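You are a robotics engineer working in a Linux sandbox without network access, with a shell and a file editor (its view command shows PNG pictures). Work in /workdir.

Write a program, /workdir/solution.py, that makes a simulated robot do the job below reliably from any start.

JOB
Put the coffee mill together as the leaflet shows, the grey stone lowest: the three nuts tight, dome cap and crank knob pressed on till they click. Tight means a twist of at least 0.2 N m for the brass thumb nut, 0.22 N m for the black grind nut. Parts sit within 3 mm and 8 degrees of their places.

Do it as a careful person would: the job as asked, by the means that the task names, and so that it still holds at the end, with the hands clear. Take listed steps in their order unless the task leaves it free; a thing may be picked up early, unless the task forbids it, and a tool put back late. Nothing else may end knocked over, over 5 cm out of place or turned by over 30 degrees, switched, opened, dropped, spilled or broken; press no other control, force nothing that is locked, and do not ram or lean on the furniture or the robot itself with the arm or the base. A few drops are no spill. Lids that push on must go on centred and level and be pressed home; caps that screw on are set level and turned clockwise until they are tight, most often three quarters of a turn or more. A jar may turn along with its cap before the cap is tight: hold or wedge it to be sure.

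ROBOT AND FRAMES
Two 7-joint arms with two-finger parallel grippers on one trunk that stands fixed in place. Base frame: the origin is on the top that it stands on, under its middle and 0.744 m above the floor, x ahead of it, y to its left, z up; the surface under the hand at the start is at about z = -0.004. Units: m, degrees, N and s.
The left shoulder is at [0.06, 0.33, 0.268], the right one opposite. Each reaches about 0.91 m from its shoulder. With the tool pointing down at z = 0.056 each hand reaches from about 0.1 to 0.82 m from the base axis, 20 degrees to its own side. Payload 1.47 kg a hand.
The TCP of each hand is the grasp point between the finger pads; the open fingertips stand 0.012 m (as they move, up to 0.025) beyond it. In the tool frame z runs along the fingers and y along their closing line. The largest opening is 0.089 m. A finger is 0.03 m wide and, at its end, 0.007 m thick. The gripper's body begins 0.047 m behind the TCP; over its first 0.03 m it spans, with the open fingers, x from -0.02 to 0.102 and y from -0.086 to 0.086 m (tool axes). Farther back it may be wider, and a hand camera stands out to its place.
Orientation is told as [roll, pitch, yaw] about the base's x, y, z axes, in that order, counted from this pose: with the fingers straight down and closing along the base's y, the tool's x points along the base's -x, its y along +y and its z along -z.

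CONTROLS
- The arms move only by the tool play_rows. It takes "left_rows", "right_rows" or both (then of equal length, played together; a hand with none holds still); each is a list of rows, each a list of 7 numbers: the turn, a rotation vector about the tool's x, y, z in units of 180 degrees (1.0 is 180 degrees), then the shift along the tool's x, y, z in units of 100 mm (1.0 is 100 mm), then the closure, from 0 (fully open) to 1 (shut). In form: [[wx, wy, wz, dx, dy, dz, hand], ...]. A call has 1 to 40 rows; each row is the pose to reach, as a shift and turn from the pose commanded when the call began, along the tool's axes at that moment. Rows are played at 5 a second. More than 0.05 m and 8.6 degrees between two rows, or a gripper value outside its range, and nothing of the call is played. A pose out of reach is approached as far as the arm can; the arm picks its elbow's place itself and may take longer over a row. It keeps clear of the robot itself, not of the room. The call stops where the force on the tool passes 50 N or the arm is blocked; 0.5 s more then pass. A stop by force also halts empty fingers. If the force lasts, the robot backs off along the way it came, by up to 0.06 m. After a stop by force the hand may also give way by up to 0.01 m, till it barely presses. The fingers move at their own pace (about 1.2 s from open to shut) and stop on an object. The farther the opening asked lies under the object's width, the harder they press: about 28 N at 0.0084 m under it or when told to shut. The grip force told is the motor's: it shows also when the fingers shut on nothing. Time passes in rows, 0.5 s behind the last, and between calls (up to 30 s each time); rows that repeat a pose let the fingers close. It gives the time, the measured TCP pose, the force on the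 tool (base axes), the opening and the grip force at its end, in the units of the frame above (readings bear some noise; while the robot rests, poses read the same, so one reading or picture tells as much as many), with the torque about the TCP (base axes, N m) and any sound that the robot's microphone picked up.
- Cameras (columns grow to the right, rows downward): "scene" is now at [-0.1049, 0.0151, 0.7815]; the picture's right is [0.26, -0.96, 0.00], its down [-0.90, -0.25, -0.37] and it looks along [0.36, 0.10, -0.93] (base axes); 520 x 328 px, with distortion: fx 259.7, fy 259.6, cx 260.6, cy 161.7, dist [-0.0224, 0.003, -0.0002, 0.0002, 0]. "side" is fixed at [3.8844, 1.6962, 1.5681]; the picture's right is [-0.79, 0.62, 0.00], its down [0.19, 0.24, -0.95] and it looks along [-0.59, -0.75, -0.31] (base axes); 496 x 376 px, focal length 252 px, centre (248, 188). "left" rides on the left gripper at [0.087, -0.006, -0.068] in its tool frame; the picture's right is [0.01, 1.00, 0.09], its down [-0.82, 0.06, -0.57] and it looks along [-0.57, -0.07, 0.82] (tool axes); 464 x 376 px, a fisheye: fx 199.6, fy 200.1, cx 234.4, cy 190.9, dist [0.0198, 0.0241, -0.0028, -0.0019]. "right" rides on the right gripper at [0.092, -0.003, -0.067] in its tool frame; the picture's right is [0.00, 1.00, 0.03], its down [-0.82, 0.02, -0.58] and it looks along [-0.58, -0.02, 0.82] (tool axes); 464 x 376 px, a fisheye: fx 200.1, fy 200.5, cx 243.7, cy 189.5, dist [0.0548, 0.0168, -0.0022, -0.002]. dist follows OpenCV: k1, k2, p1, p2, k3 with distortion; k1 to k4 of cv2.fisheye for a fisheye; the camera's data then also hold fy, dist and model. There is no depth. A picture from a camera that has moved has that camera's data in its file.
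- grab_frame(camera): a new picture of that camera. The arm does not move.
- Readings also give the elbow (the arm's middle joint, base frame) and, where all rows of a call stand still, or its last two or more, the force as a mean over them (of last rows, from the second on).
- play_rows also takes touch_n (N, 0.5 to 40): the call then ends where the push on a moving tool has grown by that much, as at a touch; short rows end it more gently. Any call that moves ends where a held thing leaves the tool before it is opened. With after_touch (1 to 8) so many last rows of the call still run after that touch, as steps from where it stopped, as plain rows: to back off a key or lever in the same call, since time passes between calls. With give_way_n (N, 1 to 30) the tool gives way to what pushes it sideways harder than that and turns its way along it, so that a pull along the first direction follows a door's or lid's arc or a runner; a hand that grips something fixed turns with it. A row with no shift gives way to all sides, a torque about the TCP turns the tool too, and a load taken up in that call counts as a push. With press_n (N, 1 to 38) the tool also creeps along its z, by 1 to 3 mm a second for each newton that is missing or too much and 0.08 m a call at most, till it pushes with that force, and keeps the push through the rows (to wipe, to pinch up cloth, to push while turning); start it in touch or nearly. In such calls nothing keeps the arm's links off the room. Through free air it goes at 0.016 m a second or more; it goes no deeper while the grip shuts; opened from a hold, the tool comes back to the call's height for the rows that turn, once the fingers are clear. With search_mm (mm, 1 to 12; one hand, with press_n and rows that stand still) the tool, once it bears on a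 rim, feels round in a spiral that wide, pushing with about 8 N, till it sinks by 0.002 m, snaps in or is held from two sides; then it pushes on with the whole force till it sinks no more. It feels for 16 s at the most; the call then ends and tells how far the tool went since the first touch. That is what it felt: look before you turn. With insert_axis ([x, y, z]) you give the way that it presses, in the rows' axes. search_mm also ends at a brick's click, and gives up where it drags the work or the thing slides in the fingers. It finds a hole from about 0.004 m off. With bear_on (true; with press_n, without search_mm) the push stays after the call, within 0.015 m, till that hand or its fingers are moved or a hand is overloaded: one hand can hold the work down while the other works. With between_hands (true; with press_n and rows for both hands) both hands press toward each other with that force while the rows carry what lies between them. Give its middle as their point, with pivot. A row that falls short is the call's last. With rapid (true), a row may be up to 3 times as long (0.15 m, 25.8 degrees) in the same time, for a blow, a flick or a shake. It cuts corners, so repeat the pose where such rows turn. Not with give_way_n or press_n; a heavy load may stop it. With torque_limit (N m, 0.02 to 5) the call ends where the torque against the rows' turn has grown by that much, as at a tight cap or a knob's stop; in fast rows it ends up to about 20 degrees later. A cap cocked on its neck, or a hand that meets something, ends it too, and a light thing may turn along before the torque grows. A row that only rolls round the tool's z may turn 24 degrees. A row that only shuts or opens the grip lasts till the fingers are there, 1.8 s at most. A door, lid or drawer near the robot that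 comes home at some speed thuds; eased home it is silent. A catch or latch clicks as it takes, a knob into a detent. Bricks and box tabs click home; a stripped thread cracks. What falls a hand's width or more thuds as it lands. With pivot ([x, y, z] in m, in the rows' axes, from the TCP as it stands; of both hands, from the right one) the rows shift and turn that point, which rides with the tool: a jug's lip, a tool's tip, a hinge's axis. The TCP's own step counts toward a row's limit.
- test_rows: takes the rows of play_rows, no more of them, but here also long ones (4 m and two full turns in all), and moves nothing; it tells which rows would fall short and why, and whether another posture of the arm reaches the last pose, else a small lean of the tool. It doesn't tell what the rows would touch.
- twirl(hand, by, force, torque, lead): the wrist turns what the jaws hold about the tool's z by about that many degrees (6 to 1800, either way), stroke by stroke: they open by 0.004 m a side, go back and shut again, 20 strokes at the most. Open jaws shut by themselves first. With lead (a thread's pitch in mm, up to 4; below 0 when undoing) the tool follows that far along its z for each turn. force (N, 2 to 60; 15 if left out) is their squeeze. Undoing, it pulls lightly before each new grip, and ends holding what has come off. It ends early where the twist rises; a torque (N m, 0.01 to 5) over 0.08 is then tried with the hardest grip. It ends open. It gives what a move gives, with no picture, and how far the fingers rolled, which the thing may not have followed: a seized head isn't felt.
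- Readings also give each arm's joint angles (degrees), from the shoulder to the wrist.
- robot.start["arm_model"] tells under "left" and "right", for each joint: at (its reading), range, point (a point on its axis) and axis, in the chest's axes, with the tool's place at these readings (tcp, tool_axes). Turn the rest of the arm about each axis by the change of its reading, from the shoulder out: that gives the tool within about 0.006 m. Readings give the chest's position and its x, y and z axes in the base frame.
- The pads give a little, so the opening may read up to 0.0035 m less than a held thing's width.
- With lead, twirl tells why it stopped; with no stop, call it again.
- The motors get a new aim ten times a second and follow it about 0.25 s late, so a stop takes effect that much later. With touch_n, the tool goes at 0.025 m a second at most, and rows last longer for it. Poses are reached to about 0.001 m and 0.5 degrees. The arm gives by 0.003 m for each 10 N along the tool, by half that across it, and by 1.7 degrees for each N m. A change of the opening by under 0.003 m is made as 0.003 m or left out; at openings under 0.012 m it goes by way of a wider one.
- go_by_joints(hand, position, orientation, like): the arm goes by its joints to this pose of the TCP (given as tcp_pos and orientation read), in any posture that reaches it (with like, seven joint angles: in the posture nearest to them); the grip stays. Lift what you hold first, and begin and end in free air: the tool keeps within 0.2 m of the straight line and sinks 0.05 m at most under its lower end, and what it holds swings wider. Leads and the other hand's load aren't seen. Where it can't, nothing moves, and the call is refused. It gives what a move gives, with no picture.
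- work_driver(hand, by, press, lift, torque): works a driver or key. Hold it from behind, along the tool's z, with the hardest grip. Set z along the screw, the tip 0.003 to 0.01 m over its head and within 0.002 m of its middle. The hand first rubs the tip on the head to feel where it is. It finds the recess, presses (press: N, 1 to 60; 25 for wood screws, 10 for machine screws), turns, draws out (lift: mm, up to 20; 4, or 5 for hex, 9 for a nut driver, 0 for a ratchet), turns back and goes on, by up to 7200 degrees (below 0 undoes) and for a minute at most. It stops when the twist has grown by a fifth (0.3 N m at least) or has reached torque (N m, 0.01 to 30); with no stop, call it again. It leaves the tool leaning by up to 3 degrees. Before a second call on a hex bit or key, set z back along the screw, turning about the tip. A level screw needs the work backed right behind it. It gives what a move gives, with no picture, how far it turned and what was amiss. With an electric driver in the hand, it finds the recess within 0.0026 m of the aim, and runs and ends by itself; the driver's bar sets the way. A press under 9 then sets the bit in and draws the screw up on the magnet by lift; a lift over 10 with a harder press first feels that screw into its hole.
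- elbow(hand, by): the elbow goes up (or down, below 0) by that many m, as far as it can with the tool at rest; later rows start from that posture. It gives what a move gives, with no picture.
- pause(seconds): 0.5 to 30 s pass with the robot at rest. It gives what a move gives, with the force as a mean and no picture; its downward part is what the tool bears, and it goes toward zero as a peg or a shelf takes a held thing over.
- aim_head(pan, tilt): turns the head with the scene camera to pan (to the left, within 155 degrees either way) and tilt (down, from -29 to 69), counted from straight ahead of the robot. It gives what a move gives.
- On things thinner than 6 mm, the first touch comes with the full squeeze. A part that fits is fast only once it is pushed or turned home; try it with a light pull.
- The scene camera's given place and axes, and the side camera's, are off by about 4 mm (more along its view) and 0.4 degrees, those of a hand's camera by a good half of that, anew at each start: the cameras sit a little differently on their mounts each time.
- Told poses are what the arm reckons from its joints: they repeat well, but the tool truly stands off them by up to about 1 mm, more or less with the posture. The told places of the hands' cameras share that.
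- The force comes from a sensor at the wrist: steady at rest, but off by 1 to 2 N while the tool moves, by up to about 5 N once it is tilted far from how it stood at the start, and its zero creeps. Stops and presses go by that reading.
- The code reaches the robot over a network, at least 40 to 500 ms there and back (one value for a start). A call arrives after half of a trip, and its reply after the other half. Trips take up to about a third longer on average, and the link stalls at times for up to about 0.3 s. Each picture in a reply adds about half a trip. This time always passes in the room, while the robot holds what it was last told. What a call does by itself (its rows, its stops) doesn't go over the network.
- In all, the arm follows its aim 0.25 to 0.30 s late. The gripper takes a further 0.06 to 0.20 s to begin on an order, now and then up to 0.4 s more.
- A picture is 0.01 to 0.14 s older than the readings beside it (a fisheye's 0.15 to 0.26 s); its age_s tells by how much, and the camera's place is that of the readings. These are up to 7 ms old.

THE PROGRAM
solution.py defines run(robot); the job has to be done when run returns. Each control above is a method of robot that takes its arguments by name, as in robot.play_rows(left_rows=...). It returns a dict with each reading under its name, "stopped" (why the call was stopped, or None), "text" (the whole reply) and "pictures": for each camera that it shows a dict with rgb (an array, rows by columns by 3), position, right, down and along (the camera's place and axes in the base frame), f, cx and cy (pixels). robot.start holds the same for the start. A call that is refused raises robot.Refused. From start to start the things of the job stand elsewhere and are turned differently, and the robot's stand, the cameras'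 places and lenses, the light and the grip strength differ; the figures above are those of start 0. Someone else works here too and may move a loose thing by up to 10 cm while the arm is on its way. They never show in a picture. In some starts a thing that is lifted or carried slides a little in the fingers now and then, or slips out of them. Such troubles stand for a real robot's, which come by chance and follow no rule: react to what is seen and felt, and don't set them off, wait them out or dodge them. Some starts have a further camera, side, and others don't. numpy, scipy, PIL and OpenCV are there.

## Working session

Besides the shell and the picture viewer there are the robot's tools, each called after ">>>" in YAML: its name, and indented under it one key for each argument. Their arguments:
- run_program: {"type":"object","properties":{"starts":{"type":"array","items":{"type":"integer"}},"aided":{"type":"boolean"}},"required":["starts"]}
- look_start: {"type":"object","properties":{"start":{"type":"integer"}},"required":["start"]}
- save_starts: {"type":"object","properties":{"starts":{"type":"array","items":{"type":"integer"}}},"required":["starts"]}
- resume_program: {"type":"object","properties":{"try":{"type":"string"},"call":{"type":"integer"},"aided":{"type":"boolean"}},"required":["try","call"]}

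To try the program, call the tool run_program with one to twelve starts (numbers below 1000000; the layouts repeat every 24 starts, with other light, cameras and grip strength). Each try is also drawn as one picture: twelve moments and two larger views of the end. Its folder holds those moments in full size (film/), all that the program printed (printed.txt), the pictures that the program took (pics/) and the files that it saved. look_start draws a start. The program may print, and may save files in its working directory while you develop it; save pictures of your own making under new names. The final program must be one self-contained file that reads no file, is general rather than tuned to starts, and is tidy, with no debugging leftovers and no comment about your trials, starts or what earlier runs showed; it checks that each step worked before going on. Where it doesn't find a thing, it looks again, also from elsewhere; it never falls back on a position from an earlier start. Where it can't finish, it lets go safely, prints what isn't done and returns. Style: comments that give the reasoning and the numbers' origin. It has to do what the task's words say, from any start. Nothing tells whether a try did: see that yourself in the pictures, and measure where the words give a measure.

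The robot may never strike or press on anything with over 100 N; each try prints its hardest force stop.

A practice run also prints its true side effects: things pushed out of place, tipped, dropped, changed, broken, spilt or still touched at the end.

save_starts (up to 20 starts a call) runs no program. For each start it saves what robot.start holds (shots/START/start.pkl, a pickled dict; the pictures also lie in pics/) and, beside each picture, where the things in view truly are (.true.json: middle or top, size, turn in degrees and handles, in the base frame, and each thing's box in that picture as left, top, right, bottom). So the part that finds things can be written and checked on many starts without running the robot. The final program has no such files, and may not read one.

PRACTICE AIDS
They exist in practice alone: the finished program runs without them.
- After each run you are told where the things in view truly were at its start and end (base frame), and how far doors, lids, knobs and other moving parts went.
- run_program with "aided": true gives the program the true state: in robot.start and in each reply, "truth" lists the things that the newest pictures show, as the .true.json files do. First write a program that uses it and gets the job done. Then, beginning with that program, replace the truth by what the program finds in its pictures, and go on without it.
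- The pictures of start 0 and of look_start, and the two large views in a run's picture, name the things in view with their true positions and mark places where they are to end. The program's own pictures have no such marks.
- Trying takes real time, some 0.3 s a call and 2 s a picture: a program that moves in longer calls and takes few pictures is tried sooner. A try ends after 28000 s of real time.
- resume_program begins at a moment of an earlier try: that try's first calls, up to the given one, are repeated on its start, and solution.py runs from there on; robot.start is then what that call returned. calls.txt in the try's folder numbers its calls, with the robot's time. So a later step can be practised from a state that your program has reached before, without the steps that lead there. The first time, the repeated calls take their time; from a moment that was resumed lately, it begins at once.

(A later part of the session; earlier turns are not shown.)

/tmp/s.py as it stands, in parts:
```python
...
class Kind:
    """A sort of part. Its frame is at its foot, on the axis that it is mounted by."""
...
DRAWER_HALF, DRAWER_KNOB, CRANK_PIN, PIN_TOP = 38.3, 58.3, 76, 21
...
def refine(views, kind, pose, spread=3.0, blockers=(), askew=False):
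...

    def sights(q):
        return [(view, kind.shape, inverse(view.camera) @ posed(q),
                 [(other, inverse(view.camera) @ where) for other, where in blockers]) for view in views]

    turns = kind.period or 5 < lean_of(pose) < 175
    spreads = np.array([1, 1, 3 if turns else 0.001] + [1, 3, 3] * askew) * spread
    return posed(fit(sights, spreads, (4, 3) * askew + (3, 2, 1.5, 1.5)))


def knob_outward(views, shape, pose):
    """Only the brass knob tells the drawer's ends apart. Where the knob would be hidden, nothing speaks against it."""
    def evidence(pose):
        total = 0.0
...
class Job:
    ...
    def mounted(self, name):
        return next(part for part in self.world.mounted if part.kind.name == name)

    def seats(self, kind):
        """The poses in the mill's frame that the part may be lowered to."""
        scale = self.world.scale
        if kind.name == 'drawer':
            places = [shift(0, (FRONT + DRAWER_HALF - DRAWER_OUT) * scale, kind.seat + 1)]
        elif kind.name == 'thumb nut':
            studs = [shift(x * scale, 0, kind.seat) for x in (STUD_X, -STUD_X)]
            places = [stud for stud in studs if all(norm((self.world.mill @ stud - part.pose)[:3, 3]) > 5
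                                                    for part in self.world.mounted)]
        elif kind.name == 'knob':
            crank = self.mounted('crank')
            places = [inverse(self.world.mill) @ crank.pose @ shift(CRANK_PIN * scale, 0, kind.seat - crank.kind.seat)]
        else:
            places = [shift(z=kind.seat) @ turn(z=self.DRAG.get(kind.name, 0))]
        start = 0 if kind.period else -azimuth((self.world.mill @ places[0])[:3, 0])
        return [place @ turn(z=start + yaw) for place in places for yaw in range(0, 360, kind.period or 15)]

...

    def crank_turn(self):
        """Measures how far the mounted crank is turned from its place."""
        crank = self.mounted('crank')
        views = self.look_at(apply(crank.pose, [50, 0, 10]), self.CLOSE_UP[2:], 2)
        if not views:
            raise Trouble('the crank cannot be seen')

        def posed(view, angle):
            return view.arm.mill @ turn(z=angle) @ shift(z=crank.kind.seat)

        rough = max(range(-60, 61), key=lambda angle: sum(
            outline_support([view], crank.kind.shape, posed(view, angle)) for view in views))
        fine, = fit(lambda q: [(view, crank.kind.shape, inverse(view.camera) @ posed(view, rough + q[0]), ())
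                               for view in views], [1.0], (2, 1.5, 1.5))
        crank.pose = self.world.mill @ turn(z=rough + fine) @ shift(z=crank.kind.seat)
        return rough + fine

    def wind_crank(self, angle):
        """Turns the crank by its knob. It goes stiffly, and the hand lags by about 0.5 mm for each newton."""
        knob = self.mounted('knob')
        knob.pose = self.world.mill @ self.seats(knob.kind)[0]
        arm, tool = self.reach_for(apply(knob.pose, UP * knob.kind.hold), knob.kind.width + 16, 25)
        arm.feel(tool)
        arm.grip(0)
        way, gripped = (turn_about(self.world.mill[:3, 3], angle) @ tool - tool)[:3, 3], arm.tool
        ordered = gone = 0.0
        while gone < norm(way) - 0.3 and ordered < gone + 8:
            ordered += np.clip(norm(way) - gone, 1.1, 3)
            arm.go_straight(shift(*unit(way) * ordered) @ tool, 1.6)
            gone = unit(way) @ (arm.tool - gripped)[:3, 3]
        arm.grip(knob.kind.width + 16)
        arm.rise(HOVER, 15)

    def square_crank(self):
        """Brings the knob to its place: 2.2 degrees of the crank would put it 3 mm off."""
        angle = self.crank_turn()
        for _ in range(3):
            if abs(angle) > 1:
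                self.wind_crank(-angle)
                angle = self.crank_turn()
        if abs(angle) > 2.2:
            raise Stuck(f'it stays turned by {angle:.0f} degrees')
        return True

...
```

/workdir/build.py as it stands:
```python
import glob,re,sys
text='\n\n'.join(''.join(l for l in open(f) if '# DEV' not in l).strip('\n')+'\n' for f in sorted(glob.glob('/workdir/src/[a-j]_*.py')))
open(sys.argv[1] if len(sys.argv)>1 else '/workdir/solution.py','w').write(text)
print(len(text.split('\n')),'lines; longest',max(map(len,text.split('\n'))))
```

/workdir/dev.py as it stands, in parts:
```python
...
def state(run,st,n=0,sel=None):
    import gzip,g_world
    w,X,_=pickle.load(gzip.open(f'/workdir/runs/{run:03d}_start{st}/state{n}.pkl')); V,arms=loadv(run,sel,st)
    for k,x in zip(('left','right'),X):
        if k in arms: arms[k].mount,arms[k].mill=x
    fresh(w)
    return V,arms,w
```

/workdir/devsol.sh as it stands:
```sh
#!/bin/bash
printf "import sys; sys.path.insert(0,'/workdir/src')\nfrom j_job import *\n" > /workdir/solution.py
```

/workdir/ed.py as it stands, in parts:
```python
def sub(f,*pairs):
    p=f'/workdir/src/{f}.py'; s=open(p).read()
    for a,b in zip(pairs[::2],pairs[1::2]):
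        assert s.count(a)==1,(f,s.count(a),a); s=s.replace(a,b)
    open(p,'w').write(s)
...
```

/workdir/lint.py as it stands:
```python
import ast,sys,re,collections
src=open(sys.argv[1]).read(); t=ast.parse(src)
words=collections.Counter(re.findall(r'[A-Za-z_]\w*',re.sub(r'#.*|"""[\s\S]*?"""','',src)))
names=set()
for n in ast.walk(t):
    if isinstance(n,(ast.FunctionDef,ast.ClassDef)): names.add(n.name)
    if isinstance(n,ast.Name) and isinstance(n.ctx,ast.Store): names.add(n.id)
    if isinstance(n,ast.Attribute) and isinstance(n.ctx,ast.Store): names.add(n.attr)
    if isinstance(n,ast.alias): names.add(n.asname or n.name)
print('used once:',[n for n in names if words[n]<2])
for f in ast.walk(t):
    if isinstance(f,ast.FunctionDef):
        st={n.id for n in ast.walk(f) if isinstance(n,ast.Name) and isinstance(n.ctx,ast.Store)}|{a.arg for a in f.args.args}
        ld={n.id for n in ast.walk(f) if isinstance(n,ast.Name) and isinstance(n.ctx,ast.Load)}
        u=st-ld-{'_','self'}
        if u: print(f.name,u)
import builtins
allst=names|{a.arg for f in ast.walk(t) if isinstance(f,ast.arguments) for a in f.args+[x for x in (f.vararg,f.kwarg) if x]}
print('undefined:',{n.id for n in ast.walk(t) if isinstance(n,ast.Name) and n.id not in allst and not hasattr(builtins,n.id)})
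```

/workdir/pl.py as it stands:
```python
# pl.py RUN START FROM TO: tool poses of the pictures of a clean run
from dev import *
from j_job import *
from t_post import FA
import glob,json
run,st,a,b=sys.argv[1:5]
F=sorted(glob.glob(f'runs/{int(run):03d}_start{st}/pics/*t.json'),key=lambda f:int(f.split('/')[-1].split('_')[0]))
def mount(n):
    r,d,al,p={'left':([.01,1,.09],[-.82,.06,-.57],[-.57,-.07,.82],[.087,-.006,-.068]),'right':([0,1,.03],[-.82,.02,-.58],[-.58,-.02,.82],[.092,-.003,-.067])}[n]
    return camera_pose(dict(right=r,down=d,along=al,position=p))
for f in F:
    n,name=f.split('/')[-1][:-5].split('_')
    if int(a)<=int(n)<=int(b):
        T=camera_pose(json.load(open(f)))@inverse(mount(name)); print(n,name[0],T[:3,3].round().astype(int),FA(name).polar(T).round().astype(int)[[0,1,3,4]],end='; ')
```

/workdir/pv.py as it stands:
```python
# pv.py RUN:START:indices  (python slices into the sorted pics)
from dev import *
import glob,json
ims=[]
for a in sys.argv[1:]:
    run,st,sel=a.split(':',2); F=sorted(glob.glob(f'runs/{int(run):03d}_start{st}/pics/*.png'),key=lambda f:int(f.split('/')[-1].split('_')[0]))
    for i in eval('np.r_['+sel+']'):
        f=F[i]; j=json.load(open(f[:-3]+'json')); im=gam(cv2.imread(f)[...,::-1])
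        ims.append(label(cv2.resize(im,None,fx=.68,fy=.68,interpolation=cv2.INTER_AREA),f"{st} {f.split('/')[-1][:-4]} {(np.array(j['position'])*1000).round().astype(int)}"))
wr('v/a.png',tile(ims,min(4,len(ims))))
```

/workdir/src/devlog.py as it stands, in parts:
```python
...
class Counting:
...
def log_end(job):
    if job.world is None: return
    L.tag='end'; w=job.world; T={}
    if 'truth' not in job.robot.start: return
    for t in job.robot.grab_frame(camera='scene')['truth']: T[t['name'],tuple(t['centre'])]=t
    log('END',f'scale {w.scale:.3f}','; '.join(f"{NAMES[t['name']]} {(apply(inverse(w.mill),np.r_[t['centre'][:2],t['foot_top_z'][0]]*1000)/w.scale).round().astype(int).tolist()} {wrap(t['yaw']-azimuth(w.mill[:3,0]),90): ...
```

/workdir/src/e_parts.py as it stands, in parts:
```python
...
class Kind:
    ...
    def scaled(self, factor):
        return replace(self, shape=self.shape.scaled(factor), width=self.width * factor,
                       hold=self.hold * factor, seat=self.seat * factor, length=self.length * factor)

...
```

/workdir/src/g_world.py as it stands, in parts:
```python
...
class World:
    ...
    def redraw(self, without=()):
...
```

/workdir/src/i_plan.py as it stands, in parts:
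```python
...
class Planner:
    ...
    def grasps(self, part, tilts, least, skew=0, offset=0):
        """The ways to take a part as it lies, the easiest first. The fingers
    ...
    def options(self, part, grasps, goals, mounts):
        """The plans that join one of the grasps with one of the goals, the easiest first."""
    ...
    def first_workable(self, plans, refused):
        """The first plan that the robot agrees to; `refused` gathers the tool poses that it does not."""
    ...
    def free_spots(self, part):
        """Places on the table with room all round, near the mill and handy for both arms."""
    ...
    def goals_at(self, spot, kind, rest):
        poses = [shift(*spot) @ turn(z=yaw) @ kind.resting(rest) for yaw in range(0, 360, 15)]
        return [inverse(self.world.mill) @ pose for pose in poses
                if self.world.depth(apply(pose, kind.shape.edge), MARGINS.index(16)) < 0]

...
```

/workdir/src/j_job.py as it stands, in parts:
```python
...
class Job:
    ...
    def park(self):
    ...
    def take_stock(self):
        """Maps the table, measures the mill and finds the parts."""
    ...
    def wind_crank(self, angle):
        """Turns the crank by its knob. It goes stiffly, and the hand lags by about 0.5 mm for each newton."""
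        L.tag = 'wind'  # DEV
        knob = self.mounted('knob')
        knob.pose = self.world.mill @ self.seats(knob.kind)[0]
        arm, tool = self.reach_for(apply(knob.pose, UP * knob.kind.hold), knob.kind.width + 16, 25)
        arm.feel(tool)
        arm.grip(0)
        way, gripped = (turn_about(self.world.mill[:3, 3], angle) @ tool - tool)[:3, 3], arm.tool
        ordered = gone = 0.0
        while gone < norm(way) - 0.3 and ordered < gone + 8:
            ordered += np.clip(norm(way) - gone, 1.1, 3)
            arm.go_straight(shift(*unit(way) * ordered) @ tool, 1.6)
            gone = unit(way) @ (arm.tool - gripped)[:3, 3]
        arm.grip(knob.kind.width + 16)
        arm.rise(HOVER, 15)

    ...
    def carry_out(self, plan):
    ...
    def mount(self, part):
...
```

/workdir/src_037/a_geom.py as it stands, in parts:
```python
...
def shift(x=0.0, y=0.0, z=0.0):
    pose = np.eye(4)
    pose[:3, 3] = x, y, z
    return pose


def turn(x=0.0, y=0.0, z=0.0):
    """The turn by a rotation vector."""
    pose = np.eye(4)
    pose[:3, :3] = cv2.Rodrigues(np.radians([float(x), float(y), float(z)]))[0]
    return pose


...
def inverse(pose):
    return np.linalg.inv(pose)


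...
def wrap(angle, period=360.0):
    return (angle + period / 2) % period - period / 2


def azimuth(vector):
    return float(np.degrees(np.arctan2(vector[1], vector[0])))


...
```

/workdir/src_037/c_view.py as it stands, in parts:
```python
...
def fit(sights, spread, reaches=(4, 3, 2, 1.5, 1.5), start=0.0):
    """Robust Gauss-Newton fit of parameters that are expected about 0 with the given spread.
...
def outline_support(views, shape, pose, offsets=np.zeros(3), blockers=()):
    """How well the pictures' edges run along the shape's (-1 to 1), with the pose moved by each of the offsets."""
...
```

>>> resume_program:
  try: "037_start254"
  call: 983
  aided: true

```text
start 254: the program ran to its end; ended at 1587 s after 187 calls; force stops 0; side effects: none; picture: runs/040_start254/film.png
truly, at the start (base frame, m): grounds drawer middle [0.378, -0.009, 0.016], turned 10.0 degrees; grey bed stone middle [0.273, 0.419, 0.006], turned -116.0 degrees; white runner stone middle [0.18, 0.515, 0.006], turned 131.0 degrees; square drive sleeve middle [0.278, 0.081, 0.048], turned 99.0 degrees; stone casing middle [0.437, 0.313, 0.017], turned -123.0 degrees; copper hopper middle [0.539, 0.577, 0.017], turned -177.0 degrees; feed worm middle [0.473, 0.208, 0.024], turned -161.0 degrees; mill crank middle [0.468, 0.451, 0.009], turned 48.0 degrees; thrust washer middle [0.251, 0.012, 0.017], turned 86.0 degrees; red spacer middle [0.325, -0.23, 0.004], turned -53.0 degrees; brass thumb nut middle [0.122, 0.119, 0.006], turned -43.0 degrees; brass thumb nut middle [0.362, 0.126, 0.014], turned -56.0 degrees; black grind nut middle [0.267, -0.246, 0.005], turned 65.0 degrees; dome cap middle [0.488, 0.097, 0.006], turned -162.0 degrees; crank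 knob middle [0.444, -0.059, 0.012], turned -15.0 degrees; coffee pot middle [0.618, -0.248, 0.093], turned -59.0 degrees
truly, at the end (base frame, m): grounds drawer middle [0.305, 0.237, 0.024], turned -96.0 degrees; white runner stone middle [0.329, 0.234, 0.088], turned 86.0 degrees; stone casing middle [0.329, 0.234, 0.082], turned 117.0 degrees; copper hopper middle [0.329, 0.234, 0.12], turned -95.0 degrees; feed worm middle [0.329, 0.235, 0.122], turned 174.0 degrees; mill crank middle [0.326, 0.209, 0.159], turned -97.0 degrees; brass thumb nut middle [0.322, 0.162, 0.112], turned -83.0 degrees; brass thumb nut middle [0.335, 0.308, 0.112], turned 137.0 degrees; black grind nut middle [0.328, 0.235, 0.186], turned 71.0 degrees; dome cap middle [0.328, 0.235, 0.203], turned 123.0 degrees; crank knob middle [0.319, 0.154, 0.174], turned 152.0 degrees
```

```bash
cd /workdir && grep -v "^   #\|^   test\|^inhand\|^END" runs/040_start254/log.txt | cut -c1-150 | head -50; grep -c "^   test" runs/040_start254/log.txt;  grep "^   test" runs/040_start254/log.txt | awk 'NR%45==1' | cut -c1-230 | head -8
```

```text
plan True 6
PLAN knob left [231.02 115.83] 3.2 [ -45.86  538.89   29.35 -148.6    25.  ] [-44.84 493.56  30.86  89.84 -55.  ]
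close knob 0.53 [445. -59.  10.] err[ 1.25  0.46 -1.69] yaw -179 lean 78/78
final knob 0.57 [446. -59.  10.] err[ 1.52  0.36 -1.69] yaw -179 lean 78/78
gripped knob w-0.1
arrived knob w-0.1 err[-0.11  0.02  1.8 ] yaw 179 lean 2/2 | was err[-0.11  0.02  1.8 ] yaw 179 lean 2/2
crank crank -6.94 [328. 235. 159.] err[-0.19  0.31  0.12] yaw 1 lean 0/0
guess knob 0.55 [421.  -7.  18.] err[ 0.29  0.3  -0.44] yaw 134 lean 0/0
close knob 0.36 [421.  -6.  18.] err[ 0.2   0.65 -0.44] yaw 134 lean 0/0
   tries [(-10, 78), (9, 66), (108, 0), (-11, 180)]
PLAN knob left mount 0.3 [-42.96 493.55  43.4   87.96   0.  ] [-34.87 305.86 198.95   4.87  -0.  ]
close knob 0.56 [421.  -6.  18.] err[ 0.38  1.34 -0.44] yaw 134 lean 0/0
final knob 0.64 [421.  -6.  18.] err[ 0.28  1.21 -0.44] yaw 134 lean 0/0
gripped knob w-0.1
arrived knob w-0.1 err[ 0.45 -0.71  0.14] yaw 134 lean 0/0 | was err[ 0.45 -0.71  0.14] yaw 134 lean 0/0
gap knob 3 [ 0.97 -0.06  0.3 ]
seated knob w-0.1
press 12 1.8264337950084553 0.5264337950084723 snap
press home 1.8264337950084553 0.5264337950084723 None
STATE call 119 mounted 15 t1520.2 r160 cpu22
crank crank -4.69 [328. 235. 159.] err[-0.21  0.12  0.12] yaw 1 lean 0/0
crank crank 1.29 [328. 235. 159.] err[-0.59  0.8   0.12] yaw 1 lean 0/0
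crank crank 0.20 [328. 235. 159.] err[-0.07  0.84  0.12] yaw 2 lean 0/0
0
```

```bash
cd /workdir && cat > t36.py <<'E'
from dev import *
from j_job import *
import re
R=[]
for run,st in [(37,s) for s in (240,242,251,252,254,259,261)]:
    sel=[int(m) for m in re.findall(r'view (\d+) \w+ crank\n',open(f'runs/{run:03d}_start{st}/log.txt').read())]
    V,arms,w=state(run,st,15,sel); w.redraw(); crank=next(p for p in w.mounted if p.kind.name=='crank'); body=BODY.scaled(w.scale)
    for i in range(2,len(sel),2):
        views=[V[k] for k in sel[i:i+2]]; T={}
        for v in views:
            for t in v.d['truth']: T.setdefault(t['name'],{})[tuple(t['centre'])]=t
        def posed(view, angle): return view.arm.mill @ turn(z=angle) @ shift(z=crank.kind.seat)
        rough = max(range(-60, 61), key=lambda angle: sum(outline_support([view], crank.kind.shape, posed(view, angle)) for view in views))
        a,=fit(lambda q: [(view, crank.kind.shape, inverse(view.camera) @ posed(view, rough + q[0]), ()) for view in views], [1.0], (2, 1.5, 1.5))
        b=fit(lambda q: [(view, crank.kind.shape, inverse(view.camera) @shift(*q[1+3*k:4+3*k])@ posed(view, rough + q[0]), ()) for k,view in enumerate(views)], [2.0]+[1]*6, (2,2, 1.5, 1.5))
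        m=azimuth(w.mill[:3,0]); ty=list(T['mill crank'].values())[0]['yaw']
        N=np.array(list(T['brass thumb nut']))*1000; K=np.array(list(T['crank knob'])[0])*1000
        if len(N)<2: continue
        tm=m+wrap(azimuth(N[0]-N[-1])-m,180); tk=wrap(azimuth(K-(N[0]+N[-1])/2)-tm)
        R.append([rough+a-tk,rough+b[0]-tk,rough+a-wrap(ty-m),rough+b[0]-wrap(ty-m)])
        print(st,'old %.1f new %.1f'%(rough+a,rough+b[0]),'true yaw %.1f knob %.1f millerr %.1f'%(wrap(ty-m),tk,m-tm))
print(np.mean(R,0),np.std(R,0))
E
python t36.py; ./devsol.sh; cat >> solution.py <<'E'
L.resume='/workdir/runs/037_start254/state14.pkl'
def run(robot):
    robot=Counting(robot); job=Job(robot); job.take_stock(); part=job.world.loose[0]; P=job.planner
    P.redraw([part]); plan=P.first_workable(P.options(part,P.grasps(part,P.SHIFT_TILTS,6),P.goals_at(next(P.free_spots(part)),part.kind,167),False),[])
    log('plan',plan is not None, L.calls)
    job.carry_out(plan); part.pose=None
    job.mount(part); job.park(); log_end(job)
E
```

```text
240 old -10.0 new -9.9 true yaw -8.8 knob -8.3 millerr 0.2
240 old 1.3 new 1.7 true yaw 1.2 knob 1.2 millerr 0.2
240 old -3.2 new -3.1 true yaw -0.8 knob -1.0 millerr 0.2
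240 old -0.1 new -0.1 true yaw 1.2 knob 1.9 millerr 0.2
242 old -2.9 new -3.0 true yaw -3.5 knob -3.8 millerr -0.3
242 old 1.0 new 0.6 true yaw -0.5 knob -0.2 millerr -0.3
251 old 0.1 new 0.2 true yaw -0.7 knob -1.0 millerr 0.1
252 old -2.1 new -2.3 true yaw -3.0 knob -3.0 millerr 0.2
252 old 0.4 new 0.2 true yaw -0.0 knob -0.4 millerr 0.2
254 old -5.7 new -6.3 true yaw -6.8 knob -6.7 millerr -0.1
254 old 0.1 new -0.1 true yaw 0.2 knob -0.2 millerr -0.1
259 old 0.0 new -0.3 true yaw -0.4 knob -0.2 millerr -0.1
261 old -1.0 new -1.2 true yaw -2.1 knob -1.7 millerr -0.1
[ 0.11 -0.01  0.15  0.03] [1.18 1.08 1.11 1.  ]
```

>>> resume_program:
  try: "037_start254"
  call: 983
  aided: true

```text
start 254: the program ran to its end; ended at 1623 s after 191 calls; force stops 0; side effects: none; picture: runs/041_start254/film.png
truly, at the start (base frame, m): grounds drawer middle [0.378, -0.009, 0.016], turned 10.0 degrees; grey bed stone middle [0.273, 0.419, 0.006], turned -116.0 degrees; white runner stone middle [0.18, 0.515, 0.006], turned 131.0 degrees; square drive sleeve middle [0.278, 0.081, 0.048], turned 99.0 degrees; stone casing middle [0.437, 0.313, 0.017], turned -123.0 degrees; copper hopper middle [0.539, 0.577, 0.017], turned -177.0 degrees; feed worm middle [0.473, 0.208, 0.024], turned -161.0 degrees; mill crank middle [0.468, 0.451, 0.009], turned 48.0 degrees; thrust washer middle [0.251, 0.012, 0.017], turned 86.0 degrees; red spacer middle [0.325, -0.23, 0.004], turned -53.0 degrees; brass thumb nut middle [0.122, 0.119, 0.006], turned -43.0 degrees; brass thumb nut middle [0.362, 0.126, 0.014], turned -56.0 degrees; black grind nut middle [0.267, -0.246, 0.005], turned 65.0 degrees; dome cap middle [0.488, 0.097, 0.006], turned -162.0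 degrees; crank knob middle [0.444, -0.059, 0.012], turned -15.0 degrees; coffee pot middle [0.618, -0.248, 0.093], turned -59.0 degrees
truly, at the end (base frame, m): grounds drawer middle [0.305, 0.237, 0.024], turned -96.0 degrees; stone casing middle [0.329, 0.234, 0.082], turned 117.0 degrees; copper hopper middle [0.329, 0.234, 0.12], turned -95.0 degrees; feed worm middle [0.329, 0.235, 0.122], turned 171.0 degrees; mill crank middle [0.323, 0.21, 0.159], turned -102.0 degrees; brass thumb nut middle [0.322, 0.162, 0.112], turned -83.0 degrees; brass thumb nut middle [0.335, 0.308, 0.112], turned 137.0 degrees; black grind nut middle [0.328, 0.235, 0.186], turned 68.0 degrees; dome cap middle [0.328, 0.235, 0.203], turned 123.0 degrees; crank knob middle [0.311, 0.156, 0.174], turned -51.0 degrees
```

```bash
cd /workdir && grep -v "^   #\|^   test\|^inhand\|^END" runs/041_start254/log.txt | cut -c1-150 | head -40; grep -c "^   test" runs/041_start254/log.txt;  grep "^   test" runs/041_start254/log.txt | awk 'NR%45==1' | cut -c1-230 | head -8
```

```text
plan True 6
PLAN knob left [228.03 118.32] 5.8 [-44.74 556.98  28.1   30.27  35.  ] [-44.91 493.56  30.53  89.91 -54.  ]
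close knob 0.53 [444. -58.  10.] err[ 0.4   0.88 -1.69] yaw -180 lean 78/78
final knob 0.44 [444. -58.  10.] err[ 0.47  0.76 -1.69] yaw -179 lean 78/78
gripped knob w-0.1
arrived knob w-0.1 err[ 0.88 -0.01  1.39] yaw -0 lean 167/167 | was err[ 0.88 -0.01  1.39] yaw -0 lean 167/167
crank crank -6.92 [328. 235. 159.] err[-0.18  0.31  0.12] yaw 1 lean 0/0
guess knob 0.42 [417. -11.  18.] err[ 0.18  0.34 -0.44] yaw 136 lean 180/180
close knob 0.48 [417. -11.  18.] err[ 0.21  0.28 -0.44] yaw 136 lean 180/180
   tries [(-15, 78), (6, 95), (-23, 0), (-4, 21), (123, 180)]
PLAN knob left [247.04 102.49] 1.7 [-42.82 501.27  40.01  42.82  25.  ] [-45.22 493.56  28.77  90.22 -55.  ]
close knob 0.38 [417. -11.  18.] err[ 0.02  0.31 -0.44] yaw 136 lean 180/180
final knob 0.34 [417. -11.  18.] err[-0.2   0.34 -0.44] yaw 136 lean 180/180
gripped knob w-10.9
arrived knob w-10.9 err[-0.74 -0.    1.5 ] yaw 100 lean 101/100 | was err[ 0.74 -0.    1.12] yaw 100 lean 100/100
PLAN knob left [231.57 115.37] 1.9 [-41.73 494.37  29.35  86.73  25.  ] [-44.79 493.56  31.14  89.79 -53.  ]
close knob 0.42 [412.  -8.  10.] err[-0.95 -0.51 -0.69] yaw 85 lean 78/76
TROUBLE pick knob Moved('it lies otherwise')
PLAN knob right [231.57 115.37] 3.0 [ 42.68 490.68  28.1    6.87  35.  ] [  43.09  495.69   34.32 -133.09  -43.  ]
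close knob 0.38 [411.  -9.  10.] err[-1.51 -1.82 -0.69] yaw 85 lean 78/76
final knob 0.48 [411.  -9.  10.] err[-1.72 -1.96 -0.69] yaw 84 lean 78/76
gripped knob w-0.1
arrived knob w-0.1 err[-2.26  0.32  2.27] yaw 68 lean 0/2 | was err[-2.26  0.32  2.27] yaw 68 lean 0/2
PLAN knob right mount 0.5 [ 41.83 485.82  43.4  -86.83  -0.  ] [ 62.65 546.18 198.95  -2.65  -0.  ]
close knob 0.49 [422.  -6.  18.] err[ 0.3  -0.11 -0.44] yaw 158 lean 0/0
final knob 0.64 [422.  -6.  18.] err[ 0.29 -0.01 -0.44] yaw 68 lean 0/0
gripped knob w-0.1
arrived knob w-0.1 err[-0.03  0.17  0.94] yaw 68 lean 0/0 | was err[-0.03  0.17  0.94] yaw 68 lean 0/0
gap knob 3 [0.25 1.76 0.5 ]
seated knob w-0.1
press 12 1.5264337950085576 0.5264337950085576 snap
press home 1.5264337950085576 0.42643379500853484 None
STATE call 185 mounted 15 t1612.9 r262 cpu26
0
```

```bash
cd /workdir && python - <<'E'
s=open('t36.py').read()
a=s.index("        b=fit("); b=s.index("        m=azimuth")
s=s[:a]+'''        knob=next(p for p in w.mounted if p.kind.name=='knob'); kp=shift(CRANK_PIN*w.scale,0,knob.kind.seat-crank.kind.seat)
        hop=next(p for p in w.mounted if p.kind.name=='hopper'); gn=next(p for p in w.mounted if p.kind.name=='grind nut')
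        def sights(q,mode):
            out=[]
            for k,view in enumerate(views):
                C=inverse(view.camera)@shift(*q[1+3*k:4+3*k]); c=C@posed(view,rough+q[0]); M=C@view.arm.mill
                K=(knob.kind.shape,c@kp); G=(gn.kind.shape,M@shift(z=gn.kind.seat)); H=(hop.kind.shape,M@shift(z=hop.kind.seat))
                out+=[(view,crank.kind.shape,c,[K,G])]
                if mode>0: out+=[(view,*K,[G])]
                if mode>1: out+=[(view,body,M,[K,G,H,(crank.kind.shape,c)])]
            return out
        B=[rough+fit(lambda q:sights(q,mode),[2.0]+[sp]*6,(3,2,2,1.5,1.5))[0] for mode,sp in((0,.001),(1,.001),(1,1),(2,1))]
'''+s[b:]
s=s.replace("R.append([rough+a-tk,rough+b[0]-tk,rough+a-wrap(ty-m),rough+b[0]-wrap(ty-m)])","R.append(np.r_[rough+a,B]-(tk+wrap(ty-m))/2)").replace("print(st,'old %.1f new %.1f'%(rough+a,rough+b[0]),","print(st,R[-1],[v.arm.name[0] for v in views],")
open('t36.py','w').write(s)
E
python t36.py
```

```text
240 [-1.49 -1.65 -0.91 -0.29 -0.99] ['l', 'l'] true yaw -8.8 knob -8.3 millerr 0.2
240 [ 0.14  0.27 -0.17  0.23 -0.04] ['l', 'l'] true yaw 1.2 knob 1.2 millerr 0.2
240 [-2.3  -2.65 -1.62 -0.91 -1.42] ['l', 'l'] true yaw -0.8 knob -1.0 millerr 0.2
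240 [-1.67 -1.73 -0.71  0.28 -0.62] ['l', 'l'] true yaw 1.2 knob 1.9 millerr 0.2
242 [0.78 0.77 0.4  0.15 0.35] ['l', 'l'] true yaw -3.5 knob -3.8 millerr -0.3
242 [1.29 1.13 0.89 0.19 0.35] ['l', 'l'] true yaw -0.5 knob -0.2 millerr -0.3
251 [0.95 0.91 0.55 0.44 0.25] ['r', 'r'] true yaw -0.7 knob -1.0 millerr 0.1
252 [0.93 0.87 0.57 0.24 0.25] ['r', 'r'] true yaw -3.0 knob -3.0 millerr 0.2
252 [0.61 0.79 0.45 0.12 0.22] ['r', 'r'] true yaw -0.0 knob -0.4 millerr 0.2
254 [ 1.06  1.09  0.45 -0.1   0.27] ['l', 'l'] true yaw -6.8 knob -6.7 millerr -0.1
254 [ 0.09  0.79  0.38 -0.21  0.19] ['l', 'l'] true yaw 0.2 knob -0.2 millerr -0.1
259 [ 0.35 -0.06  0.04 -0.28 -0.43] ['r', 'r'] true yaw -0.4 knob -0.2 millerr -0.1
261 [ 0.97  0.95  0.41 -0.01  0.33] ['r', 'r'] true yaw -2.1 knob -1.7 millerr -0.1
[ 0.13  0.11  0.05 -0.01 -0.1 ] [1.13 1.22 0.69 0.34 0.56]
```

```bash
cd /workdir && python - <<'E'
from ed import *
sub('j_job','''        rough = max(range(-60, 61), key=lambda angle: sum(
            outline_support([view], crank.kind.shape, posed(view, angle)) for view in views))
        fine, = fit(lambda q: [(view, crank.kind.shape, inverse(view.camera) @ posed(view, rough + q[0]), ())
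                               for view in views], [1.0], (2, 1.5, 1.5))
''','''        def sights(q):
            for view, error in zip(views, q[1:].reshape(-1, 3)):
                pose = inverse(view.camera) @ shift(*error) @ posed(view, rough + q[0])
                knobs = [(knob.kind.shape, pose @ self.pin(knob.kind))] if knob else []
                yield from [(view, crank.kind.shape, pose, knobs)] + [(view, *seen, ()) for seen in knobs]

        rough = max(range(-60, 61), key=lambda angle: sum(
            outline_support([view], crank.kind.shape, posed(view, angle)) for view in views))
        # With the knob on there are edges enough to fit each picture's own error of a millimetre too.
        spread = [2.0] + [1.0 if knob else 0.001] * 3 * len(views)
        fine = fit(lambda q: list(sights(q)), spread, (3, 2) * bool(knob) + (2, 1.5, 1.5))[0]
''','def crank_turn(self):','def crank_turn(self, knob=None):',
'''        angle = self.crank_turn()
        for _ in range(3):
            if abs(angle) > 1:
                self.wind_crank(-angle)
                angle = self.crank_turn()
''','''        knob = self.mounted('knob')
        angle = self.crank_turn(knob)
        for _ in range(4):
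            if abs(angle) > 1:
                self.wind_crank(knob, -angle)
                angle = self.crank_turn(knob)
''','def wind_crank(self, angle):','def wind_crank(self, knob, angle):','''        L.tag = 'wind'  # DEV
        knob = self.mounted('knob')
''','''        L.tag = 'wind'  # DEV
''',
'''            crank = self.mounted('crank')
            places = [inverse(self.world.mill) @ crank.pose @ shift(CRANK_PIN * scale, 0, kind.seat - crank.kind.seat)]
''','''            places = [inverse(self.world.mill) @ self.mounted('crank').pose @ self.pin(kind)]
''',
'''    def seats(self, kind):''','''    def pin(self, knob):
        """The knob's pose in the crank's frame."""
        return shift(CRANK_PIN * self.world.scale, 0, knob.seat - self.mounted('crank').kind.seat)

    def seats(self, kind):''')
E
./devsol.sh; python build.py /tmp/s.py && python lint.py /tmp/s.py | head -5
```

```text
2355 lines; longest 120
used once: []
undefined: {'trouble', 'refusal'}
```

>>> run_program:
  starts: [352,336,337,339,340,341,343,349]
  aided: true

```text
start 352: the program ran to its end; ended at 2542 s after 1651 calls; force stops 0; side effects: none; picture: runs/042_start352/film.png
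truly, at the start (base frame, m): grounds drawer middle [0.45, 0.337, 0.012], turned 19.0 degrees; grey bed stone middle [0.538, 0.593, 0.003], turned -115.0 degrees; white runner stone middle [0.35, -0.106, 0.003], turned -38.0 degrees; square drive sleeve middle [0.21, 0.069, 0.044], turned 161.0 degrees; stone casing middle [0.537, 0.134, 0.014], turned 43.0 degrees; copper hopper middle [0.588, 0.336, 0.014], turned 41.0 degrees; feed worm middle [0.464, 0.003, 0.02], turned -126.0 degrees; mill crank middle [0.426, -0.263, 0.006], turned -131.0 degrees; thrust washer middle [0.18, 0.035, 0.013], turned 24.0 degrees; red spacer middle [0.053, 0.163, 0.001], turned -49.0 degrees; brass thumb nut middle [0.284, 0.145, 0.011], turned -64.0 degrees; brass thumb nut middle [0.166, -0.077, 0.003], turned -32.0 degrees; black grind nut middle [0.591, 0.46, 0.002], turned 1.0 degrees; dome cap middle [0.167, -0.146, 0.003], turned -25.0 degrees; crank knob middle [0.355, -0.002, 0.008], turned -92.0 degrees; leaflet middle [0.631, -0.061, 0.125], turned -135.0 degrees
truly, at the end (base frame, m): grounds drawer middle [0.369, 0.172, 0.021], turned -131.0 degrees; white runner stone middle [0.387, 0.157, 0.083], turned 139.0 degrees; stone casing middle [0.388, 0.157, 0.077], turned -74.0 degrees; copper hopper middle [0.387, 0.158, 0.115], turned -131.0 degrees; feed worm middle [0.387, 0.156, 0.117], turned -131.0 degrees; mill crank middle [0.371, 0.137, 0.154], turned -131.0 degrees; thrust washer middle [0.387, 0.157, 0.159], turned 25.0 degrees; brass thumb nut middle [0.34, 0.103, 0.107], turned -139.0 degrees; brass thumb nut middle [0.434, 0.211, 0.107], turned -86.0 degrees; black grind nut middle [0.387, 0.157, 0.18], turned -25.0 degrees; dome cap middle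 [0.387, 0.157, 0.197], turned 20.0 degrees; crank knob middle [0.335, 0.096, 0.168], turned 9.0 degrees

start 336: the program ran to its end; ended at 2840 s after 2053 calls; force stops 0; side effects: none; picture: runs/042_start336/film.png
truly, at the start (base frame, m): grounds drawer middle [0.03, 0.137, 0.014], turned -44.0 degrees; grey bed stone middle [-0.015, -0.097, 0.005], turned 36.0 degrees; white runner stone middle [0.15, 0.463, 0.005], turned -73.0 degrees; square drive sleeve middle [0.235, 0.304, 0.046], turned 166.0 degrees; stone casing middle [0.107, -0.01, 0.015], turned 44.0 degrees; copper hopper middle [0.268, -0.067, 0.015], turned -117.0 degrees; feed worm middle [0.376, -0.14, 0.022], turned -53.0 degrees; mill crank middle [0.123, -0.184, 0.007], turned -41.0 degrees; thrust washer middle [0.256, 0.373, 0.015], turned 87.0 degrees; red spacer middle [0.41, 0.212, 0.003], turned 33.0 degrees; brass thumb nut middle [0.485, 0.557, 0.004], turned 91.0 degrees; brass thumb nut middle [0.335, 0.452, 0.004], turned 96.0 degrees; black grind nut middle [0.22, -0.278, 0.003], turned -83.0 degrees; dome cap middle [0.09, 0.219, 0.005], turned 165.0 degrees; crank knob middle [0.323, 0.198, 0.01], turned -141.0 degrees
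truly, at the end (base frame, m): grounds drawer middle [0.21, 0.149, 0.022], turned 85.0 degrees; white runner stone middle [0.187, 0.15, 0.085], turned 177.0 degrees; stone casing middle [0.188, 0.15, 0.079], turned 14.0 degrees; copper hopper middle [0.188, 0.15, 0.117], turned -94.0 degrees; feed worm middle [0.187, 0.15, 0.119], turned -3.0 degrees; mill crank middle [0.188, 0.176, 0.155], turned 86.0 degrees; thrust washer middle [0.187, 0.15, 0.16], turned 112.0 degrees; brass thumb nut middle [0.182, 0.079, 0.109], turned -17.0 degrees; brass thumb nut middle [0.193, 0.222, 0.109], turned 153.0 degrees; black grind nut middle [0.187, 0.151, 0.181], turned -46.0 degrees; dome cap middle [0.187, 0.151, 0.199], turned 175.0 degrees; crank knob middle [0.192, 0.23, 0.169], turned -115.0 degrees; coffee pot middle [-0.169, 0.704, 0.092], turned 105.0 degrees; nail brush middle [-0.241, -0.77, 0.012], turned 111.0 degrees

start 337: the program ran to its end; ended at 1685 s after 1198 calls; force stops 0; side effects: none; picture: runs/042_start337/film.png
truly, at the start (base frame, m): grounds drawer middle [0.222, 0.549, 0.012], turned 35.0 degrees; grey bed stone middle [0.436, 0.273, 0.004], turned 40.0 degrees; white runner stone middle [0.348, 0.378, 0.004], turned 18.0 degrees; square drive sleeve middle [0.262, 0.034, 0.042], turned 46.0 degrees; stone casing middle [0.251, 0.365, 0.014], turned -24.0 degrees; copper hopper middle [0.42, 0.647, 0.014], turned 141.0 degrees; feed worm middle [0.422, 0.437, 0.02], turned 65.0 degrees; mill crank middle [0.436, 0.019, 0.006], turned 113.0 degrees; thrust washer middle [0.259, -0.025, 0.013], turned -73.0 degrees; red spacer middle [0.429, 0.105, 0.002], turned -103.0 degrees; brass thumb nut middle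 [0.59, -0.064, 0.003], turned -156.0 degrees; brass thumb nut middle [0.066, 0.193, 0.003], turned 170.0 degrees; black grind nut middle [0.492, 0.515, 0.002], turned -135.0 degrees; dome cap middle [0.34, -0.05, 0.004], turned -3.0 degrees; crank knob middle [0.545, 0.01, 0.009], turned -96.0 degrees; parts board middle [0.263, -0.074, 0.009], turned -83.0 degrees
truly, at the end (base frame, m): grounds drawer middle [0.309, 0.228, 0.02], turned -91.0 degrees; stone casing middle [0.331, 0.228, 0.073], turned -178.0 degrees; copper hopper middle [0.331, 0.227, 0.109], turned 89.0 degrees; feed worm middle [0.33, 0.226, 0.111], turned -90.0 degrees; mill crank middle [0.33, 0.203, 0.145], turned -91.0 degrees; thrust washer middle [0.33, 0.227, 0.15], turned -150.0 degrees; brass thumb nut middle [0.331, 0.295, 0.102], turned 94.0 degrees; brass thumb nut middle [0.33, 0.16, 0.102], turned -5.0 degrees; black grind nut middle [0.331, 0.227, 0.169], turned 77.0 degrees; dome cap middle [0.331, 0.227, 0.186], turned -33.0 degrees; crank knob middle [0.329, 0.152, 0.158], turned 173.0 degrees

start 339: the program ran to its end; ended at 1701 s after 1216 calls; force stops 0; side effects: none; picture: runs/042_start339/film.png
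truly, at the start (base frame, m): grounds drawer middle [0.358, -0.273, 0.017], turned -125.0 degrees; grey bed stone middle [0.487, 0.474, 0.008], turned 38.0 degrees; white runner stone middle [0.421, 0.379, 0.008], turned 179.0 degrees; square drive sleeve middle [0.182, 0.075, 0.048], turned -68.0 degrees; stone casing middle [0.34, 0.507, 0.018], turned -92.0 degrees; copper hopper middle [0.591, 0.407, 0.018], turned -110.0 degrees; feed worm middle [0.392, 0.28, 0.024], turned -131.0 degrees; mill crank middle [0.238, 0.313, 0.011], turned 34.0 degrees; thrust washer middle [0.188, 0.015, 0.018], turned -82.0 degrees; red spacer middle [0.459, 0.017, 0.006], turned -161.0 degrees; brass thumb nut middle [0.517, -0.054, 0.007], turned 123.0 degrees; brass thumb nut middle [0.137, -0.218, 0.007], turned -122.0 degrees; black grind nut middle [0.383, -0.034, 0.006], turned -19.0 degrees; dome cap middle [0.48, -0.148, 0.008], turned 2.0 degrees; crank knob middle [0.567, 0.233, 0.013], turned -96.0 degrees; parts board middle [0.202, -0.035, 0.013], turned -80.0 degrees
truly, at the end (base frame, m): grounds drawer middle [0.355, 0.158, 0.025], turned -96.0 degrees; white runner stone middle [0.377, 0.156, 0.086], turned -5.0 degrees; stone casing middle [0.378, 0.156, 0.08], turned -134.0 degrees; copper hopper middle [0.378, 0.155, 0.117], turned -96.0 degrees; feed worm middle [0.377, 0.156, 0.118], turned 84.0 degrees; mill crank middle [0.375, 0.132, 0.154], turned -95.0 degrees; thrust washer middle [0.377, 0.156, 0.159], turned 40.0 degrees; brass thumb nut middle [0.37, 0.087, 0.109], turned 9.0 degrees; brass thumb nut middle [0.385, 0.225, 0.109], turned -150.0 degrees; black grind nut middle [0.377, 0.156, 0.179], turned -173.0 degrees; dome cap middle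 [0.377, 0.156, 0.196], turned -28.0 degrees; crank knob middle [0.37, 0.079, 0.168], turned 41.0 degrees

start 340: the program ran to its end; ended at 1820 s after 1357 calls; force stops 0; side effects: none; picture: runs/042_start340/film.png
truly, at the start (base frame, m): grounds drawer middle [0.246, 0.598, 0.008], turned 5.0 degrees; grey bed stone middle [0.392, 0.398, 0.0], turned -60.0 degrees; white runner stone middle [0.528, 0.359, 0.0], turned -157.0 degrees; square drive sleeve middle [0.277, 0.021, 0.038], turned 64.0 degrees; stone casing middle [0.13, 0.128, 0.01], turned 12.0 degrees; copper hopper middle [0.424, 0.546, 0.01], turned 49.0 degrees; feed worm middle [0.235, 0.358, 0.016], turned -148.0 degrees; mill crank middle [0.17, 0.248, 0.002], turned -173.0 degrees; thrust washer middle [0.283, -0.017, 0.009], turned 98.0 degrees; red spacer middle [0.407, -0.082, -0.002], turned 64.0 degrees; brass thumb nut middle [0.391, 0.041, -0.001], turned -97.0 degrees; brass thumb nut middle [0.226, 0.124, 0.003], turned 85.0 degrees; black grind nut middle [0.091, 0.028, -0.002], turned -35.0 degrees; dome cap middle [0.215, 0.072, 0.0], turned -14.0 degrees; crank knob middle [0.458, 0.137, 0.005], turned -99.0 degrees; parts board middle [0.291, -0.065, 0.005], turned -84.0 degrees
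truly, at the end (base frame, m): grounds drawer middle [0.33, 0.2, 0.016], turned -94.0 degrees; white runner stone middle [0.351, 0.199, 0.075], turned 87.0 degrees; stone casing middle [0.352, 0.198, 0.069], turned 12.0 degrees; copper hopper middle [0.351, 0.199, 0.105], turned 86.0 degrees; feed worm middle [0.351, 0.199, 0.106], turned -6.0 degrees; mill crank middle [0.35, 0.175, 0.14], turned -94.0 degrees; brass thumb nut middle [0.346, 0.131, 0.097], turned -44.0 degrees; brass thumb nut middle [0.357, 0.265, 0.097], turned -90.0 degrees; black grind nut middle [0.351, 0.198, 0.165], turned 92.0 degrees; dome cap middle [0.351, 0.198, 0.181], turned -134.0 degrees; crank knob middle [0.346, 0.124, 0.154], turned 112.0 degrees

start 341: the program ran to its end; ended at 3577 s after 4152 calls; force stops 0; side effects: none; picture: runs/042_start341/film.png
truly, at the start (base frame, m): grounds drawer middle [0.475, -0.081, 0.014], turned -157.0 degrees; grey bed stone middle [0.371, 0.098, 0.006], turned 161.0 degrees; white runner stone middle [0.038, 0.184, 0.006], turned 49.0 degrees; square drive sleeve middle [0.423, -0.281, 0.043], turned -8.0 degrees; stone casing middle [0.193, -0.2, 0.015], turned -147.0 degrees; copper hopper middle [0.191, 0.085, 0.015], turned -99.0 degrees; feed worm middle [0.003, 0.109, 0.021], turned -47.0 degrees; mill crank middle [0.58, -0.307, 0.008], turned 148.0 degrees; thrust washer middle [0.442, -0.309, 0.015], turned -40.0 degrees; red spacer middle [0.559, -0.167, 0.004], turned -103.0 degrees; brass thumb nut middle [0.527, -0.044, 0.005], turned -122.0 degrees; brass thumb nut middle [0.632, -0.396, 0.005], turned 157.0 degrees; black grind nut middle [0.294, -0.397, 0.004], turned 136.0 degrees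; dome cap middle [0.437, 0.039, 0.006], turned 119.0 degrees; crank knob middle [0.638, -0.196, 0.01], turned 84.0 degrees; leaflet middle [0.535, 0.158, 0.121], turned -50.0 degrees
truly, at the end (base frame, m): grounds drawer middle [0.324, -0.126, 0.022], turned -46.0 degrees; grey bed stone middle [0.339, -0.11, 0.064], turned -46.0 degrees; white runner stone middle [0.34, -0.11, 0.079], turned 50.0 degrees; square drive sleeve middle [0.339, -0.11, 0.109], turned -40.0 degrees; stone casing middle [-0.12, -0.203, 0.015], turned -123.0 degrees; copper hopper middle [0.191, 0.085, 0.015], turned -99.0 degrees; feed worm middle [0.003, 0.109, 0.021], turned -47.0 degrees; mill crank middle [0.58, -0.307, 0.008], turned 148.0 degrees; thrust washer middle [0.442, -0.309, 0.015], turned -40.0 degrees; brass thumb nut middle [0.527, -0.044, 0.005], turned -122.0 degrees; brass thumb nut middle [0.632, -0.396, 0.005], turned 157.0 degrees; black grind nut middle [0.294, -0.397, 0.004], turned 136.0 degrees; crank knob middle [0.638, -0.196, 0.01], turned 84.0 degrees; corner post middle [-0.345, 0.733, 0.061], turned 44.0 degrees; corner post middle [-0.382, 0.771, 0.061], turned 44.0 degrees
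Stopped at the casing: it was not found. Not done: casing, hopper, thumb nut, thumb nut, worm, crank, washer, spacer, grind nut, cap, knob, setting of the crank.

start 343: the program ran to its end; ended at 2033 s after 1326 calls; force stops 0; side effects: none; picture: runs/042_start343/film.png
truly, at the start (base frame, m): grounds drawer middle [0.422, 0.173, 0.006], turned -100.0 degrees; grey bed stone middle [0.369, 0.4, -0.002], turned -157.0 degrees; white runner stone middle [0.174, 0.628, -0.002], turned -10.0 degrees; square drive sleeve middle [0.169, -0.021, 0.034], turned 140.0 degrees; stone casing middle [0.08, 0.443, 0.008], turned -40.0 degrees; copper hopper middle [0.401, 0.521, 0.008], turned 173.0 degrees; feed worm middle [0.146, 0.544, 0.013], turned 129.0 degrees; mill crank middle [0.493, -0.174, 0.001], turned 9.0 degrees; thrust washer middle [0.166, -0.08, 0.007], turned -111.0 degrees; red spacer middle [0.141, 0.111, -0.003], turned 172.0 degrees; brass thumb nut middle [0.097, 0.107, -0.002], turned 119.0 degrees; brass thumb nut middle [0.132, 0.055, -0.002], turned 98.0 degrees; black grind nut middle [0.296, -0.014, -0.003], turned 67.0 degrees; dome cap middle [0.374, 0.093, -0.002], turned 100.0 degrees; crank knob middle [0.286, -0.166, 0.003], turned -111.0 degrees; leaflet middle [0.592, 0.087, 0.124], turned -90.0 degrees
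truly, at the end (base frame, m): grounds drawer middle [0.245, 0.151, 0.014], turned -94.0 degrees; stone casing middle [0.264, 0.15, 0.063], turned 137.0 degrees; copper hopper middle [0.265, 0.148, 0.097], turned -94.0 degrees; feed worm middle [0.265, 0.149, 0.098], turned -93.0 degrees; mill crank middle [0.263, 0.127, 0.13], turned -94.0 degrees; thrust washer middle [0.265, 0.149, 0.135], turned -160.0 degrees; brass thumb nut middle [0.261, 0.086, 0.09], turned -140.0 degrees; brass thumb nut middle [0.269, 0.212, 0.09], turned -169.0 degrees; black grind nut middle [0.265, 0.149, 0.153], turned 45.0 degrees; dome cap middle [0.265, 0.149, 0.169], turned 112.0 degrees; crank knob middle [0.259, 0.079, 0.143], turned -107.0 degrees

start 349: the program ran to its end; ended at 1596 s after 1123 calls; force stops 0; side effects: none; picture: runs/042_start349/film.png
truly, at the start (base frame, m): grounds drawer middle [0.449, 0.181, 0.012], turned 174.0 degrees; grey bed stone middle [0.362, 0.251, 0.004], turned 77.0 degrees; white runner stone middle [0.251, 0.25, 0.004], turned -66.0 degrees; square drive sleeve middle [0.243, -0.075, 0.042], turned 142.0 degrees; stone casing middle [0.406, 0.327, 0.014], turned -112.0 degrees; copper hopper middle [0.548, 0.433, 0.014], turned -83.0 degrees; feed worm middle [0.378, 0.444, 0.02], turned 173.0 degrees; mill crank middle [0.291, 0.379, 0.006], turned -77.0 degrees; thrust washer middle [0.224, -0.138, 0.013], turned -83.0 degrees; red spacer middle [0.219, 0.16, 0.002], turned -18.0 degrees; brass thumb nut middle [0.38, -0.213, 0.003], turned 147.0 degrees; brass thumb nut middle [0.448, -0.195, 0.003], turned 64.0 degrees; black grind nut middle [0.398, -0.304, 0.002], turned -38.0 degrees; dome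 cap middle [0.609, -0.18, 0.004], turned -12.0 degrees; crank knob middle [0.46, -0.083, 0.009], turned -127.0 degrees; parts board middle [0.219, -0.184, 0.009], turned -96.0 degrees
truly, at the end (base frame, m): grounds drawer middle [0.326, 0.086, 0.02], turned -93.0 degrees; white runner stone middle [0.348, 0.086, 0.079], turned -94.0 degrees; square drive sleeve middle [0.348, 0.085, 0.11], turned 88.0 degrees; stone casing middle [0.348, 0.085, 0.073], turned 114.0 degrees; copper hopper middle [0.348, 0.085, 0.109], turned 87.0 degrees; feed worm middle [0.349, 0.086, 0.111], turned -3.0 degrees; mill crank middle [0.347, 0.062, 0.145], turned -93.0 degrees; thrust washer middle [0.348, 0.085, 0.15], turned -176.0 degrees; red spacer middle [0.348, 0.086, 0.157], turned -134.0 degrees; brass thumb nut middle [0.345, 0.018, 0.102], turned -61.0 degrees; brass thumb nut middle [0.351, 0.153, 0.102], turned 111.0 degrees; black grind nut middle [0.348, 0.085, 0.17], turned -163.0 degrees; dome cap middle [0.348, 0.085, 0.186], turned 150.0 degrees; crank knob middle [0.344, 0.011, 0.159], turned -124.0 degrees
```

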